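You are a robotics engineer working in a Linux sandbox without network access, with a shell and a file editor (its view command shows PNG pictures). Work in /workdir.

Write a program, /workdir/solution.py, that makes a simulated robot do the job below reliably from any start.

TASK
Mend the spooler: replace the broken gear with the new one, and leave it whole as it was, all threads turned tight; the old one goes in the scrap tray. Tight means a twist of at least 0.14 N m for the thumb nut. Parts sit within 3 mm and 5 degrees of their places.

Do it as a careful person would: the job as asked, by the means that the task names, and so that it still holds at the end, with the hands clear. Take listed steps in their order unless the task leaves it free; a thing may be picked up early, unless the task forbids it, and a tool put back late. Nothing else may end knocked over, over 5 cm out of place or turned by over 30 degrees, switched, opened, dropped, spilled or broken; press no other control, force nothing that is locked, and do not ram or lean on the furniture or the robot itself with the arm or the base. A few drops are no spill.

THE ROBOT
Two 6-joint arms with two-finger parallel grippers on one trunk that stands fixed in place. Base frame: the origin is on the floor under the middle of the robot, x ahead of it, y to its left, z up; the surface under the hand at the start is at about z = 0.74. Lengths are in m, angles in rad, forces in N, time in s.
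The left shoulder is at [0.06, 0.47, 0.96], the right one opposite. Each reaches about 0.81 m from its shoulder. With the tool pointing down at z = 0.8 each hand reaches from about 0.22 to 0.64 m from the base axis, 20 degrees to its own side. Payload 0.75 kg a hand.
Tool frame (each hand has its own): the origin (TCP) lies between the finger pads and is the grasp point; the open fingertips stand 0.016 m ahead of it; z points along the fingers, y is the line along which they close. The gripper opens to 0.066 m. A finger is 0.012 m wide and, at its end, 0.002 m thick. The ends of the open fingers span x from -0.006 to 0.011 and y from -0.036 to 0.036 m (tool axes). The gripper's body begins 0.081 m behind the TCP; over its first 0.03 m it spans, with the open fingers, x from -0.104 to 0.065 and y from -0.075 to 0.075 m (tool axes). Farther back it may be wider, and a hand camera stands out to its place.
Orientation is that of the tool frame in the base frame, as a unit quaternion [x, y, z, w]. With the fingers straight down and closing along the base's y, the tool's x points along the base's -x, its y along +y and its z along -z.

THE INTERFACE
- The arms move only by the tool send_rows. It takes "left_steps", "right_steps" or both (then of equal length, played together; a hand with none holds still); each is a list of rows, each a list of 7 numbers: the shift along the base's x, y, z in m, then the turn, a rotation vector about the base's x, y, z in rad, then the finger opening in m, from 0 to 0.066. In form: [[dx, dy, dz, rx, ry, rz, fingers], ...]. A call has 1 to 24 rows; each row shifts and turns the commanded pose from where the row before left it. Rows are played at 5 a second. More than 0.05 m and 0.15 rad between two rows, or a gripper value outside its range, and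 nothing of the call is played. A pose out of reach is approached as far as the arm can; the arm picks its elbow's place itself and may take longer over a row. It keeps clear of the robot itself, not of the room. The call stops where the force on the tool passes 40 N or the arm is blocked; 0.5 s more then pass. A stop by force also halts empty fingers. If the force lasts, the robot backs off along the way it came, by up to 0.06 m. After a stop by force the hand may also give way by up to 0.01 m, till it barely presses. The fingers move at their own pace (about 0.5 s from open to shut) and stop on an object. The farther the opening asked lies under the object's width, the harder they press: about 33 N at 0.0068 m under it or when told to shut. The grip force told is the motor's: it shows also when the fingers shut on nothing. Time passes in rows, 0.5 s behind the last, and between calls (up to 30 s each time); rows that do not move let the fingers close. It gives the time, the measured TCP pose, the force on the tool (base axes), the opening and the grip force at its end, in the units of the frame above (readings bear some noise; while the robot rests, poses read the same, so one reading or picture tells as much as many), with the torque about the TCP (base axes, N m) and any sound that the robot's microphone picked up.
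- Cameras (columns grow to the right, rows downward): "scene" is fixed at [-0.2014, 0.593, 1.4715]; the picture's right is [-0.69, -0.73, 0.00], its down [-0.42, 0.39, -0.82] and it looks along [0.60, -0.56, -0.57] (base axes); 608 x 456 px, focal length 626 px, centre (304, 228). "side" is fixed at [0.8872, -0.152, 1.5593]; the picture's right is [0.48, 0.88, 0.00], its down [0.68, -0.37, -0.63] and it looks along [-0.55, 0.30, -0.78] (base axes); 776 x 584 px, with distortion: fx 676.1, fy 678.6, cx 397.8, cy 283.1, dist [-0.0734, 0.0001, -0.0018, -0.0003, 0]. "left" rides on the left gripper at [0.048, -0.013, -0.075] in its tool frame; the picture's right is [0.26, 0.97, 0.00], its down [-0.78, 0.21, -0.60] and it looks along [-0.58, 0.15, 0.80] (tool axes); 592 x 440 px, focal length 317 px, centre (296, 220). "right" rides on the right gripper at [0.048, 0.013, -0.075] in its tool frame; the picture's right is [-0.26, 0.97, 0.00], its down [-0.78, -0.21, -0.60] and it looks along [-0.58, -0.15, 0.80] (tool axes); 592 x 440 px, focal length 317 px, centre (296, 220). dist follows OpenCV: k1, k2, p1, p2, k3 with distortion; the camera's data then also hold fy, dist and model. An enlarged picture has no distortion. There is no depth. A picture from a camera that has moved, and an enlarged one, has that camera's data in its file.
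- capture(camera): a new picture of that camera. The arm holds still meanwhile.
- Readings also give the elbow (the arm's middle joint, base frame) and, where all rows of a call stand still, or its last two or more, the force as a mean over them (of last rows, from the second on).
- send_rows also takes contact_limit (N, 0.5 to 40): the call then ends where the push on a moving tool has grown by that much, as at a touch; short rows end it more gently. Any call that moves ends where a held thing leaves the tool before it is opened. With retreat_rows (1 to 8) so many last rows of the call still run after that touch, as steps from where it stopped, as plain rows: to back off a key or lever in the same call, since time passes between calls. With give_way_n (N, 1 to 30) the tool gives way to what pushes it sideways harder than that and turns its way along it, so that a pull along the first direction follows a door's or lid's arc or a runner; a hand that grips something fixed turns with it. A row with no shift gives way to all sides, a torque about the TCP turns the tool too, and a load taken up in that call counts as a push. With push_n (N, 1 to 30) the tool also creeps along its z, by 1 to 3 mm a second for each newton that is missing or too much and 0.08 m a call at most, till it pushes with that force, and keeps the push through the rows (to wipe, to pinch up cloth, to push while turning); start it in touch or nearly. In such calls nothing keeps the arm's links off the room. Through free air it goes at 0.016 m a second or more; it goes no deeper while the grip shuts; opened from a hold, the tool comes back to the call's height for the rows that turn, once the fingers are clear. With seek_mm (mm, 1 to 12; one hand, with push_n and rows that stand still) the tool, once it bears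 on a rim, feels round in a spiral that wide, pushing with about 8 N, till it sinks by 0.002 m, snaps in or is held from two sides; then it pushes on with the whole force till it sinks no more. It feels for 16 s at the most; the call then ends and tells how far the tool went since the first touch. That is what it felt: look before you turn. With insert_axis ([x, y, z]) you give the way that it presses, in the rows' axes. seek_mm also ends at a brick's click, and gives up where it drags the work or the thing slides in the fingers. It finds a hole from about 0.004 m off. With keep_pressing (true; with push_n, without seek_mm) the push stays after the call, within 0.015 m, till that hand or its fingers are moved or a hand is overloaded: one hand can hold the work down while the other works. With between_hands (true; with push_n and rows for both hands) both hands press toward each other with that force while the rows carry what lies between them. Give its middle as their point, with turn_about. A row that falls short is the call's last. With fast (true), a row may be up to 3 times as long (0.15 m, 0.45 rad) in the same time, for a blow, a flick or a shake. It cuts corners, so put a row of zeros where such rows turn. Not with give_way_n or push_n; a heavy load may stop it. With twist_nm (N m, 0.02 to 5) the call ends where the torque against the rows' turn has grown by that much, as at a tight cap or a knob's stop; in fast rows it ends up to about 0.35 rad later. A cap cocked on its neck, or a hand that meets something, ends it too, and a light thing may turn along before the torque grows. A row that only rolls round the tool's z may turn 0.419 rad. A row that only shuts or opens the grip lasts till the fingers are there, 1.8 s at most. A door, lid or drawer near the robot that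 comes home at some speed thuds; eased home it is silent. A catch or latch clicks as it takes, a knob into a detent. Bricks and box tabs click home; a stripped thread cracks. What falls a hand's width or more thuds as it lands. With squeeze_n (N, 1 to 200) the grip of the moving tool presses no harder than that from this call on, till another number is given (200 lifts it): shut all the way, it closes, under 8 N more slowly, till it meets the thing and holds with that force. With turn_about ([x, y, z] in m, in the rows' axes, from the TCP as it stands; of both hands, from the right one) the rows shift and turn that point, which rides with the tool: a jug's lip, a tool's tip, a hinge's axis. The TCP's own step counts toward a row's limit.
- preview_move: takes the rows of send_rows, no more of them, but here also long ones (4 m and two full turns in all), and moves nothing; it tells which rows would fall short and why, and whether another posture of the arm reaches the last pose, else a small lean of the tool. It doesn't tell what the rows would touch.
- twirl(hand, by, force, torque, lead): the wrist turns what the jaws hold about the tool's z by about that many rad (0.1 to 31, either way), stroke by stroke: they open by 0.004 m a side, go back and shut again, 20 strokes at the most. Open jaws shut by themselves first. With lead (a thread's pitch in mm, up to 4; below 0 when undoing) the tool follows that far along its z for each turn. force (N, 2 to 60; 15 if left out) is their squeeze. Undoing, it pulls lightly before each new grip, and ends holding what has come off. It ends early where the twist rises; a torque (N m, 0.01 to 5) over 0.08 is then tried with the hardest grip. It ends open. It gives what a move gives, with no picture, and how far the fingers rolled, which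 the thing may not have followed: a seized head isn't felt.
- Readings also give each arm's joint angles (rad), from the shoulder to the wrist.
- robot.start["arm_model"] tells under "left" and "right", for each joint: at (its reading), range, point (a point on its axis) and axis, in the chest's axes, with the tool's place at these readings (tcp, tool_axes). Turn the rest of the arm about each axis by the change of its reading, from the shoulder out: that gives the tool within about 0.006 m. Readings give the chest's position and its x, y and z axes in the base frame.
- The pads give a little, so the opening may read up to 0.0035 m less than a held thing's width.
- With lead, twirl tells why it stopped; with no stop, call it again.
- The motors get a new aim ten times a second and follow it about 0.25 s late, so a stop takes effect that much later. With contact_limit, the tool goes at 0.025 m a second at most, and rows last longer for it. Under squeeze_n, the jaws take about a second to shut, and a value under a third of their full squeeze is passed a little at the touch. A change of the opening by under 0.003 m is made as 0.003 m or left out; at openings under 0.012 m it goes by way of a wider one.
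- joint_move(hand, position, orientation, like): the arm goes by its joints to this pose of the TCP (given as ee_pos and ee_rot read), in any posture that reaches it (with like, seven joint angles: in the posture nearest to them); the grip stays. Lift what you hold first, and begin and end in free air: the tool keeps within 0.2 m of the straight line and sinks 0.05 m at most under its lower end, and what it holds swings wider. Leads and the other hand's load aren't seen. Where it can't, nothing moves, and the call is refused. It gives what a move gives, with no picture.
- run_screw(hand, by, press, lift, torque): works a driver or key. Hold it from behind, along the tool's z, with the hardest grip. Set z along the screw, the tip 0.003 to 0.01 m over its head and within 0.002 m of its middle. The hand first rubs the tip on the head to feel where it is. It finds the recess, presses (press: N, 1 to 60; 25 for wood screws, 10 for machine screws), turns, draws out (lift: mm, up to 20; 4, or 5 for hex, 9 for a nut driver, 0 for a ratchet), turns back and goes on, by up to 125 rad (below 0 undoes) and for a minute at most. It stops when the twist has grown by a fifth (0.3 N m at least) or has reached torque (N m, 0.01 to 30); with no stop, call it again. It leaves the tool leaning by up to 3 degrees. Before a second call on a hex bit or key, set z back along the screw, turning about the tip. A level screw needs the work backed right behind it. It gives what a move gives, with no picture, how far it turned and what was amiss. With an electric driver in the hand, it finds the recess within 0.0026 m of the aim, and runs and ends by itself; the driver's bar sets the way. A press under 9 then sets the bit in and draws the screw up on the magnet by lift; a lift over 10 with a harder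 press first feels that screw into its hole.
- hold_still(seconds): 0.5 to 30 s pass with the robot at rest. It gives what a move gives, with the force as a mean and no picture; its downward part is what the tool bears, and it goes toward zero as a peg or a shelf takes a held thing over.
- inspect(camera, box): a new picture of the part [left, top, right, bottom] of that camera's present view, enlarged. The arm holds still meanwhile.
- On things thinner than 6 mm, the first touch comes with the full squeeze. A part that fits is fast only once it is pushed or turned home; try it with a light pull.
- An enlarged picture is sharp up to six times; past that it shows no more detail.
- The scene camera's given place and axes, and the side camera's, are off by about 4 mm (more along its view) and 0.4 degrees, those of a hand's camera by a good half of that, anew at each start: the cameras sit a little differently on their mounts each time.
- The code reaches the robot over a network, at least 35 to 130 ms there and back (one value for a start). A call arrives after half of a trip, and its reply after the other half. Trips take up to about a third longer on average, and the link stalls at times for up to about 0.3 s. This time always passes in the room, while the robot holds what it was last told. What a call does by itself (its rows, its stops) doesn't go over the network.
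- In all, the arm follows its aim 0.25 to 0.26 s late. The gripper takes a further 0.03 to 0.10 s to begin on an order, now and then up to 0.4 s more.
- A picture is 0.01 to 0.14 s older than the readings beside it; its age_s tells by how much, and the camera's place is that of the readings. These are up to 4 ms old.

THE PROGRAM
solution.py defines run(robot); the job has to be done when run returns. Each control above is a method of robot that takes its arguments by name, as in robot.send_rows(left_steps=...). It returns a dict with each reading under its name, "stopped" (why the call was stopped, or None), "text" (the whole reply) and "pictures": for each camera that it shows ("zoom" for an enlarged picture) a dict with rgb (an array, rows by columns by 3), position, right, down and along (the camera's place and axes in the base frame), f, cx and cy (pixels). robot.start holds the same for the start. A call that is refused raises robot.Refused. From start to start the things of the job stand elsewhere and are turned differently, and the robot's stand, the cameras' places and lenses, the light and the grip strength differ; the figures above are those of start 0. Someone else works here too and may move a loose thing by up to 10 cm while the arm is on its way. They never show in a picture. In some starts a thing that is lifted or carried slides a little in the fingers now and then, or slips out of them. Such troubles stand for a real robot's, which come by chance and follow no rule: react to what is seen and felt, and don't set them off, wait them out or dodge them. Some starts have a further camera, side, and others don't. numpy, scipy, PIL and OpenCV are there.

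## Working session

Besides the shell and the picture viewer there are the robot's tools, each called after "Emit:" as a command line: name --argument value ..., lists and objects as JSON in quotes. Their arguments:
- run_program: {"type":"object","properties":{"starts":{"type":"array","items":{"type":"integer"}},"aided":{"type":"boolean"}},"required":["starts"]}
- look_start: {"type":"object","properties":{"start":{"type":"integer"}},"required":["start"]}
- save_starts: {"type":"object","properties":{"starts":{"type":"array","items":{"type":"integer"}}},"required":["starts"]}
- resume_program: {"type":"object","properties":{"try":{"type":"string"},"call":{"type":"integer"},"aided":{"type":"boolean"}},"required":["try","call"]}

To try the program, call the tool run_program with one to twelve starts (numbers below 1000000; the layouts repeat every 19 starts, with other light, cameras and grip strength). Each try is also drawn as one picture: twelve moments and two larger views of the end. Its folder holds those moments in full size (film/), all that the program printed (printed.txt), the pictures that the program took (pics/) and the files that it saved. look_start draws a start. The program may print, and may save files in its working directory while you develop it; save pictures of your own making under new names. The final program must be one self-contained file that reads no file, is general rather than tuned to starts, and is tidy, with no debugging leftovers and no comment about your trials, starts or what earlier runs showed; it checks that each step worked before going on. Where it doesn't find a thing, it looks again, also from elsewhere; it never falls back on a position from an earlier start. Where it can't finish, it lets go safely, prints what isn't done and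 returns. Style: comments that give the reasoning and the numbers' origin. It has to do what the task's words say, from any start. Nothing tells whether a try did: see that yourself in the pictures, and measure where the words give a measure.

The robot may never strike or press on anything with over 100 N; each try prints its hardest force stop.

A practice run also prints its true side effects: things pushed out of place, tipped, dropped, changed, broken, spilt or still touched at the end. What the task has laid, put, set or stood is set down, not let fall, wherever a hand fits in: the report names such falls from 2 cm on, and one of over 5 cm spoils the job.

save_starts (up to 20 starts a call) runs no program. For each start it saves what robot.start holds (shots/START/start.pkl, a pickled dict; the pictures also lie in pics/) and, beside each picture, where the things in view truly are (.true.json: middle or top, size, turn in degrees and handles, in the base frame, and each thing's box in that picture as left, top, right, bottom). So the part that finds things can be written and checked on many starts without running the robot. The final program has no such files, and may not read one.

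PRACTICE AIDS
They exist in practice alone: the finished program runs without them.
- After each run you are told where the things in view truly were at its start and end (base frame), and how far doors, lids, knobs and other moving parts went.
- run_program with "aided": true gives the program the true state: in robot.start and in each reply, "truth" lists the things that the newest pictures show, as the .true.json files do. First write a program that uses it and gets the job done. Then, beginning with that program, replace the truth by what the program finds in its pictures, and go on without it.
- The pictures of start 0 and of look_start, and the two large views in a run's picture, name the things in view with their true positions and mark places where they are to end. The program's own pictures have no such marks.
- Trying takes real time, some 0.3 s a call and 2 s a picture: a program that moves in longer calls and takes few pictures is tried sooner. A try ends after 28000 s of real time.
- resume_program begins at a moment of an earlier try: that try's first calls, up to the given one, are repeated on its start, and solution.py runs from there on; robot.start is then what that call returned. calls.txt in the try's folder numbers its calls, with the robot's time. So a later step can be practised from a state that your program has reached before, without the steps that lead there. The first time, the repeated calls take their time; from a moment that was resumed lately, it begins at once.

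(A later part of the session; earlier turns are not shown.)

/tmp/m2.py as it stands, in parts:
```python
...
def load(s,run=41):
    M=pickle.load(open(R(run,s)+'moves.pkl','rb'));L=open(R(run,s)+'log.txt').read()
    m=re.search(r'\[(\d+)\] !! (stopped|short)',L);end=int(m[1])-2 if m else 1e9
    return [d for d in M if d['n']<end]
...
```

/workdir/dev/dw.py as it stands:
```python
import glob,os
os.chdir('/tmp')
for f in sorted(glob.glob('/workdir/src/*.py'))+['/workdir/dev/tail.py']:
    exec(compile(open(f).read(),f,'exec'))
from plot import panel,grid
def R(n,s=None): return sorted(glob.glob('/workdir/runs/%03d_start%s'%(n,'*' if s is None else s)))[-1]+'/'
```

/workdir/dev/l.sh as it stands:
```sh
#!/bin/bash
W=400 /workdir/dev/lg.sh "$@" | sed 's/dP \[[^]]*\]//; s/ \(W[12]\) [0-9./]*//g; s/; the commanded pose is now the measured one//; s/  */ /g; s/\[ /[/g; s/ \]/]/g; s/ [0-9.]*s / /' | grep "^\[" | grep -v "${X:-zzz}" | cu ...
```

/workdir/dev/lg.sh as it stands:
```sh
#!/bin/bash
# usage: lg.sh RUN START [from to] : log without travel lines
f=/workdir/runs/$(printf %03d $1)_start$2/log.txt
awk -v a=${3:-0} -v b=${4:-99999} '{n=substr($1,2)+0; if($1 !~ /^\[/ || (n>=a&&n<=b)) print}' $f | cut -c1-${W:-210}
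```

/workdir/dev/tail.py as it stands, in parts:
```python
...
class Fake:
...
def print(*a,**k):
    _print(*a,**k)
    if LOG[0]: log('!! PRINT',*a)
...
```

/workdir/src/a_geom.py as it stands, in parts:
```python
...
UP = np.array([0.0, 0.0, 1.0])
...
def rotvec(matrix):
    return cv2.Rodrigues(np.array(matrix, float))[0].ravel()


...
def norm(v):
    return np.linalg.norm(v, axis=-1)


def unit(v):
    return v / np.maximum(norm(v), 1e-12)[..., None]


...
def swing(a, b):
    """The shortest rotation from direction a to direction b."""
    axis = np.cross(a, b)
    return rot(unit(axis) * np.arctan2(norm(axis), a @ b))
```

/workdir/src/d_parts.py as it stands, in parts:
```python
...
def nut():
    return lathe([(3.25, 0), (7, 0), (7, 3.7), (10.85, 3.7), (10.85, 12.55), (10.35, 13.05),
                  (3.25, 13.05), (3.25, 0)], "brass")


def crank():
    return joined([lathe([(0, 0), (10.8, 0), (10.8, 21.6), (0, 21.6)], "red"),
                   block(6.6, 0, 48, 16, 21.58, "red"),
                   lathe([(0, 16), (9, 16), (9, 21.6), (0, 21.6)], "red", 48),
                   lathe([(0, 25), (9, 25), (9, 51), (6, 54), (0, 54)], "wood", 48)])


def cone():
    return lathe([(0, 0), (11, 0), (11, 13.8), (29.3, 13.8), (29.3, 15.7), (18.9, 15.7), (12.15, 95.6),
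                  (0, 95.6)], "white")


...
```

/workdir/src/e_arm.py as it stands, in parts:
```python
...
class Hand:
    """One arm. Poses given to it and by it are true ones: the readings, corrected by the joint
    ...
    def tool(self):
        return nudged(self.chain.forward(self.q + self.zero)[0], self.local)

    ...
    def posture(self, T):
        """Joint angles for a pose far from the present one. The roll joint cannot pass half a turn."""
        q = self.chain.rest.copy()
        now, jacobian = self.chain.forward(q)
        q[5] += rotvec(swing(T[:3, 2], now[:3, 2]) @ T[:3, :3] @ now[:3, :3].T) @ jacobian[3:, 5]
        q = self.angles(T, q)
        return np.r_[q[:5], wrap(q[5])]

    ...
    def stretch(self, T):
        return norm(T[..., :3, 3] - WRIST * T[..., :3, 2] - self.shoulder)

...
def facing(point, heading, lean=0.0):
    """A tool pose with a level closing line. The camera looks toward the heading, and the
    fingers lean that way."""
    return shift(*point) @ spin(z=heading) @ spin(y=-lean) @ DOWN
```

```bash
cd /workdir && dev/l.sh 50 37 876 905 | cut -c1-170; sed -n 84,92p runs/050_start23/calls.txt | cut -c1-150; cat > /tmp/t.py <<'E'
from dw import *
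M=pickle.load(open(R(50,29)+'moves.pkl','rb'))
for m in M:
    if 284<=m['n']<=298 or 314<=m['n']<=320:
        k=[1,2,4]
        print(m['n'],'q0',m['q0'][k]*1e3,'want',m['path'][-1][k]*1e3,'aim',m['a1'][k]*1e3,'got',m['q1'][k]*1e3,'bias',m['bias'][k]*1e3)
E
dev/py /tmp/t.py
```

```text
[876] look l nut OK plate 0.48/227 tray 0.22/16 new 0.39/357 cover 0.62/198 nut 0.38/200 | d [-0.1 -0.1 0.2 0. -0.1 -0.]
[876] === STEP 8 putting on the crank t 988.7
[876] plan crank left [326 65 765] hd -111 lean 13 s0.451 c50 -> [472 122 800] hd -100 lean 6 s0.552 c16 0.0s
[878] travel l [327 80 834] hd -111 lean 13 calls 2 miss [-1.2 -0.7 -2. 0.2 0.2 -0.4]
[879] look l crank OK plate 0.54/406 new 0.48/70 cover 0.57/62 crank 0.75/149 | d [2. 0.4 0.1 0.2 0.2 15.3]
[881] settle 1 [0.2 -1.4 -0.1 -0.2 -0.2 -0.1]
[882] look l crank OK plate 0.43/165 crank 0.72/169 | d [-0.3 0.4 0.1 0.4 0.2 0.4]
[889] advance left 0.3 xy [-0.7 0.3] z/F 17.8/0 16.3/1 14.6/2 10.4/1 6.9/1 4.6/1 3.3/2 0.3/1
[889] settle 0 [-0.7 0.3 0. 0.2 0.3 -0.2]
[892] grip w 20.8 force 32.6 {}
[894] look l crank OK plate 0.49/219 crank 0.72/243 | d [0.6 -0.1 -0.9 0.6 3.1 -1.8] inhand [3.6 0.1 9.9]
[894] plan crank left [472 122 800] hd -102 lean 3 s0.542 c16 0.0s
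[895] !! stopped: stopped in row 3 (left hand): the held thing left the tool
[895] !! PRINT Trying again: the left arm stopped: stopped in row 3 (left hand): the held thing left the tool
[895] !! RECOVER
[901] travel l [302 126 881] hd -55 lean 10 calls 2 miss [-2.1 1.2 -5.3 0.4 0.3 0.4]
[902] look l crank NOT SEEN plate 0.56/362 tray 0.44/45 new 0.34/71 cover 0.60/104 nut 0.58/47 crank 0.11/31 | d [10.1 0.2 -0. -0. 0. -2.4]
[904] travel l [285 96 881] hd -5 lean 10 calls 2 miss [0.6 0.4 -1.9 0.4 0. 0.]
[905] look l crank NOT SEEN plate 0.50/281 tray 0.41/53 new 0.25/57 cover 0.57/159 nut 0.56/42 crank 0.13/37 cone 0.43/142 | d [11.5 -9. -0. -0. -0. 2.]
84 128.8 s capture
85 131.2 s send_rows
86 133.9 s send_rows
87 135.5 s send_rows
88 135.6 s capture
89 137.5 s send_rows
90 138.3 s send_rows
91 139.2 s send_rows
92 141.0 s send_rows
285 q0 [1085.   399.8 1638.7] want [1274.7  210.4 1691.8] aim [1237.   225.7 1676. ] got [1204.3  307.  1634.8] bias [-51.5  20.  -17.6]
286 q0 [1204.3  307.  1634.8] want [1274.7  210.3 1691.8] aim [1253.2  215.9 1714.1] got [1239.2  276.  1686. ] bias [-16.4 -28.1  39.8]
287 q0 [1239.2  276.  1686. ] want [1274.7  210.4 1691.8] aim [1248.1  229.  1693.8] got [1243.3  268.8 1680.4] bias [ -8.2 -41.6  32.9]
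288 q0 [1243.3  268.8 1680.4] want [1274.7  210.3 1691.8] aim [1256.5  223.8 1688.3] got [1236.3  334.6 1636.4] bias [ -5.  -36.3  22.2]
289 q0 [1236.3  334.6 1636.4] want [1274.7  210.4 1691.8] aim [1260.5  235.3 1690.5] got [1229.7  351.  1630.5] bias [ 10.5 -48.   36.1]
290 q0 [1229.7  351.  1630.5] want [1274.6  210.4 1691.8] aim [1271.1  235.3 1694.4] got [1217.1  391.2 1615.6] bias [ 21. -48.  40.]
291 q0 [1217.1  391.2 1615.6] want [1274.6  210.4 1691.8] aim [1274.1  235.3 1694.4] got [1247.8  319.1 1658.3] bias [ 24. -48.  40.]
294 q0 [1244.6  315.7 1653.3] want [1240.2  334.2 1606.6] aim [1244.3  291.2 1641.7] got [1237.7  344.  1617.7] bias [ 18.2 -48.   37.1]
295 q0 [1237.7  344.  1617.7] want [1241.2  344.5 1595.4] aim [1274.5  301.6 1624.9] got [1207.1  431.2 1560.9] bias [ 19.4 -48.   31.5]
297 q0 [1199.   447.4 1550.6] want [1241.   343.8 1596.2] aim [1244.   325.8 1603.2] got [1218.9  399.7 1565. ] bias [-11. -13.   5.]
298 q0 [1218.9  399.7 1565. ] want [1216.3  393.4 1565. ] aim [1202.4  347.5 1587.6] got [1228.4  368.3 1583.8] bias [  0.1 -41.   20.6]
314 q0 [1244.5  296.1 1639.4] want [1263.9  267.1 1647.1] aim [1264.3  249.2 1654. ] got [1238.6  316.  1627.5] bias [-13.5 -13.    5. ]
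315 q0 [1238.6  316.  1627.5] want [1260.6  281.8 1635.7] aim [1273.6  239.6 1652.4] got [1227.2  356.2 1597. ] bias [ -0.9 -37.4  14.8]
316 q0 [1227.2  356.2 1597. ] want [1257.8  304.7 1615.6] aim [1287.5  251.8 1651.6] got [1214.8  413.7 1567. ] bias [ 15.7 -48.   34.1]
317 q0 [1214.8  413.7 1567. ] want [1257.8  304.8 1615.4] aim [1295.8  251.9 1657.4] got [1223.2  397.9 1577.7] bias [ 24. -48.  40.]
318 q0 [1223.2  397.9 1577.7] want [1257.8  304.8 1615.4] aim [1295.8  251.9 1657.4] got [1223.2  397.9 1577.7] bias [ 24. -48.  40.]
319 q0 [1223.2  397.9 1577.7] want [1257.8  304.8 1615.4] aim [1295.8  251.9 1657.4] got [1220.6  403.  1575.8] bias [ 24. -48.  40.]
320 q0 [1220.6  403.  1575.8] want [1257.8  304.8 1615.4] aim [1295.8  251.9 1657.4] got [1221.6  401.1 1576.6] bias [ 24. -48.  40.]
```

```bash
cd /workdir && cat > /tmp/t.py <<'E'
from dw import *
np.set_printoptions(precision=4)
for s in (0,3,8,10):
    st=pickle.load(open('/workdir/shots/%d/start.pkl'%s,'rb'));f=Fake([]);f.start=st
    h=Hand(f,'right');c=h.chain
    print(s,st['chest position'],c.points[:2],)
print(c.points,c.rest,c.low,c.high)
el=c.points[2];sh=c.points[1];w=c.points[4]
print('L1',norm(el-sh),'L2',norm(w-el),'elev',np.arcsin((el-sh)[2]/norm(el-sh)),'q1',c.rest[1],'wrist',norm(c.tool[:3,3]-w))
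for z in (.755,.775,.797,.82,.87,.92):
    out=[]
    for r in np.arange(.54,.61,.001):
        T=facing(sh*(1,1,0)+(r*.7071,r*.7071,z),0);q=h.posture(T);out.append((r,h.stretch(T),q[1],q[2]))
    out=np.array(out)
    print(z,[out[np.argmax((out[:,2]>l)|(out[:,3]<.05))] for l in (1.17,1.2,1.22)])
E
dev/py /tmp/t.py
```

```text
0 [-0.0, 0.0001, 0.9602] [[ 0.06   -0.4699  0.9122]
 [ 0.06   -0.4699  0.9602]]
3 [0.0, 0.0001, 0.9601] [[ 0.06   -0.4699  0.9121]
 [ 0.06   -0.4699  0.9601]]
8 [-0.0, 0.0, 0.96] [[ 0.06   -0.47    0.9119]
 [ 0.06   -0.47    0.96  ]]
10 [0.0002, -0.0001, 0.9601] [[ 0.0602 -0.4701  0.9121]
 [ 0.0602 -0.4701  0.9601]]
[[ 0.0602 -0.4701  0.9121]
 [ 0.0602 -0.4701  0.9601]
 [ 0.1174 -0.4017  1.2527]
 [ 0.2455 -0.2482  1.2576]
 [ 0.3096 -0.1715  1.26  ]
 [ 0.3087 -0.1726  1.1553]] [ 0.8751  0.0998  1.4464 -0.0002  1.6094  0.8716] [-3.0543 -1.8151  0.0349 -3.0543 -1.8326 -3.0543] [3.0543 1.2217 3.1067 3.0543 2.1991 3.0543]
L1 0.30588422646485053 L2 0.2999769491144278 elev 1.2750025696567442 q1 0.09983 wrist 0.19971827657978625
0.755 [array([0.592 , 0.592 , 1.1718, 0.6241]), array([0.596 , 0.596 , 1.2051, 0.5568]), array([0.598 , 0.598 , 1.2243, 0.518 ])]
0.775 [array([0.596 , 0.5962, 1.173 , 0.5539]), array([0.599 , 0.5992, 1.2031, 0.4933]), array([0.601 , 0.6012, 1.2272, 0.4448])]
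0.797 [array([0.599 , 0.6001, 1.1772, 0.4715]), array([0.601 , 0.6021, 1.2036, 0.4185]), array([0.603 , 0.6041, 1.2387, 0.3482])]
0.82 [array([0.6   , 0.603 , 1.1786, 0.392 ]), array([0.602 , 0.605 , 1.2214, 0.3063]), array([0.602 , 0.605 , 1.2214, 0.3063])]
0.87 [array([0.596 , 0.606 , 1.1929, 0.1957]), array([0.597 , 0.607 , 1.2363, 0.1083]), array([0.597 , 0.607 , 1.2363, 0.1083])]
0.92 [array([ 0.588 ,  0.6093,  1.2353, -0.0588]), array([ 0.588 ,  0.6093,  1.2353, -0.0588]), array([ 0.588 ,  0.6093,  1.2353, -0.0588])]
```

```bash
cd /workdir && cat > /tmp/t.py <<'E'
from dw import *
from scipy.spatial import ConvexHull
def com(mesh):
    q=mesh.quads;t=np.r_[q[:,[0,1,2]],q[:,[0,2,3]]];v=np.einsum('ij,ij->i',t[:,0],np.cross(t[:,1],t[:,2]))/6
    return (v[:,None]*t.sum(1)/4).sum(0)/v.sum()
for name,m in (('crank',crank()),('cone',cone()),('nut',nut())):
    P=m.quads.reshape(-1,3);P=P[ConvexHull(P).vertices];c=com(m);rng=np.random.default_rng(0)
    D=unit(rng.normal(size=(1500,3)))
    for k in range(1500):   # roll downhill
        s=P[np.argmax(D@(P-c).T,1)]-c;g=s-(s*D).sum(1)[:,None]*D;D=unit(D-unit(g)*0.01*(1-k/1600))
    if name=='crank': key=np.round(D/0.08).astype(int)
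    else: key=np.round(np.degrees(np.arccos(-D[:,2]))/3).astype(int)[:,None]
    u,i,n=np.unique(key,axis=0,return_inverse=True,return_counts=True)
    print(name,c*1e3)
    for k in np.argsort(-n)[:8]:
        d=unit(D[i.ravel()==k].mean(0)) if name=='crank' else D[i.ravel()==k][0]
        print('  %.2f'%(n[k]/1500),np.round(d,2).tolist(),'rot',np.degrees(rotvec(swing(d,-UP))),'tilt %.1f'%np.degrees(np.arccos(-d[2])),'h %.1f'%(((P-c)@d).max()*1e3))
E
dev/py /tmp/t.py; grep -a "TRUTH" runs/050_start37/log.txt runs/050_start23/log.txt | cut -c1-170; python3 - <<'E'
import cv2,glob
a=[cv2.imread(f) for f in ('/workdir/runs/050_start37/f0902_0.jpg','/workdir/runs/050_start37/f0905_0.jpg','/workdir/runs/050_start23/f0096_0.jpg')]
cv2.imwrite('/tmp/v.png',cv2.hconcat(a))
E
```

```text
crank [-0.  24.8 22.9]
  0.39 [-1.0, 0.04, -0.0] rot [ -3.4 -89.9   0. ] tilt 90.0 h 9.9
  0.35 [1.0, 0.04, -0.0] rot [-3.4 89.9 -0. ] tilt 90.0 h 9.9
  0.12 [-0.0, 0.33, -0.94] rot [-19.1  -0.1  -0. ] tilt 19.1 h 17.0
  0.01 [0.21, -0.51, 0.83] rot [135.4  56.2   0. ] tilt 146.6 h 17.5
  0.01 [-0.12, -0.52, 0.85] rot [143.7 -34.6   0. ] tilt 147.8 h 17.5
  0.01 [-0.21, -0.51, 0.83] rot [135.4 -56.1  -0. ] tilt 146.6 h 17.5
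  0.01 [0.04, -0.52, 0.85] rot [147.9  11.8   0. ] tilt 148.4 h 17.5
  0.01 [0.12, -0.52, 0.85] rot [143.7  34.5   0. ] tilt 147.8 h 17.5
cone [ 0.   0.  44.3]
  0.86 [0.64, -0.74, 0.21] rot [77.6 66.3  0. ] tilt 102.0 h 22.6
  0.12 [-0.51, -0.32, -0.8] rot [ 19.4 -31.7   0. ] tilt 37.1 h 41.9
  0.01 [-0.0, -0.0, 1.0] rot [160.3 -81.8   0. ] tilt 180.0 h 51.3
  0.01 [0.0, -0.0, -1.0] rot [0. 0. 0.] tilt 0.0 h 44.3
nut [ 0.  -0.   7.6]
  0.37 [-0.92, -0.38, -0.0] rot [ 34.4 -83.1   0. ] tilt 90.0 h 10.8
  0.30 [0.0, -0.0, 1.0] rot [153.5  94.    0. ] tilt 180.0 h 5.5
  0.20 [0.59, 0.36, -0.72] rot [-22.9  37.5   0. ] tilt 43.9 h 10.3
  0.13 [0.0, 0.0, -1.0] rot [-0.  0. -0.] tilt 0.0 h 7.6
runs/050_start37/log.txt:[510] !! TRUTH moved gear cover [0.498, 0.428, 0.743] -> [0.58, 0.398, 0.743] yaw 0.0 tilt 0
```

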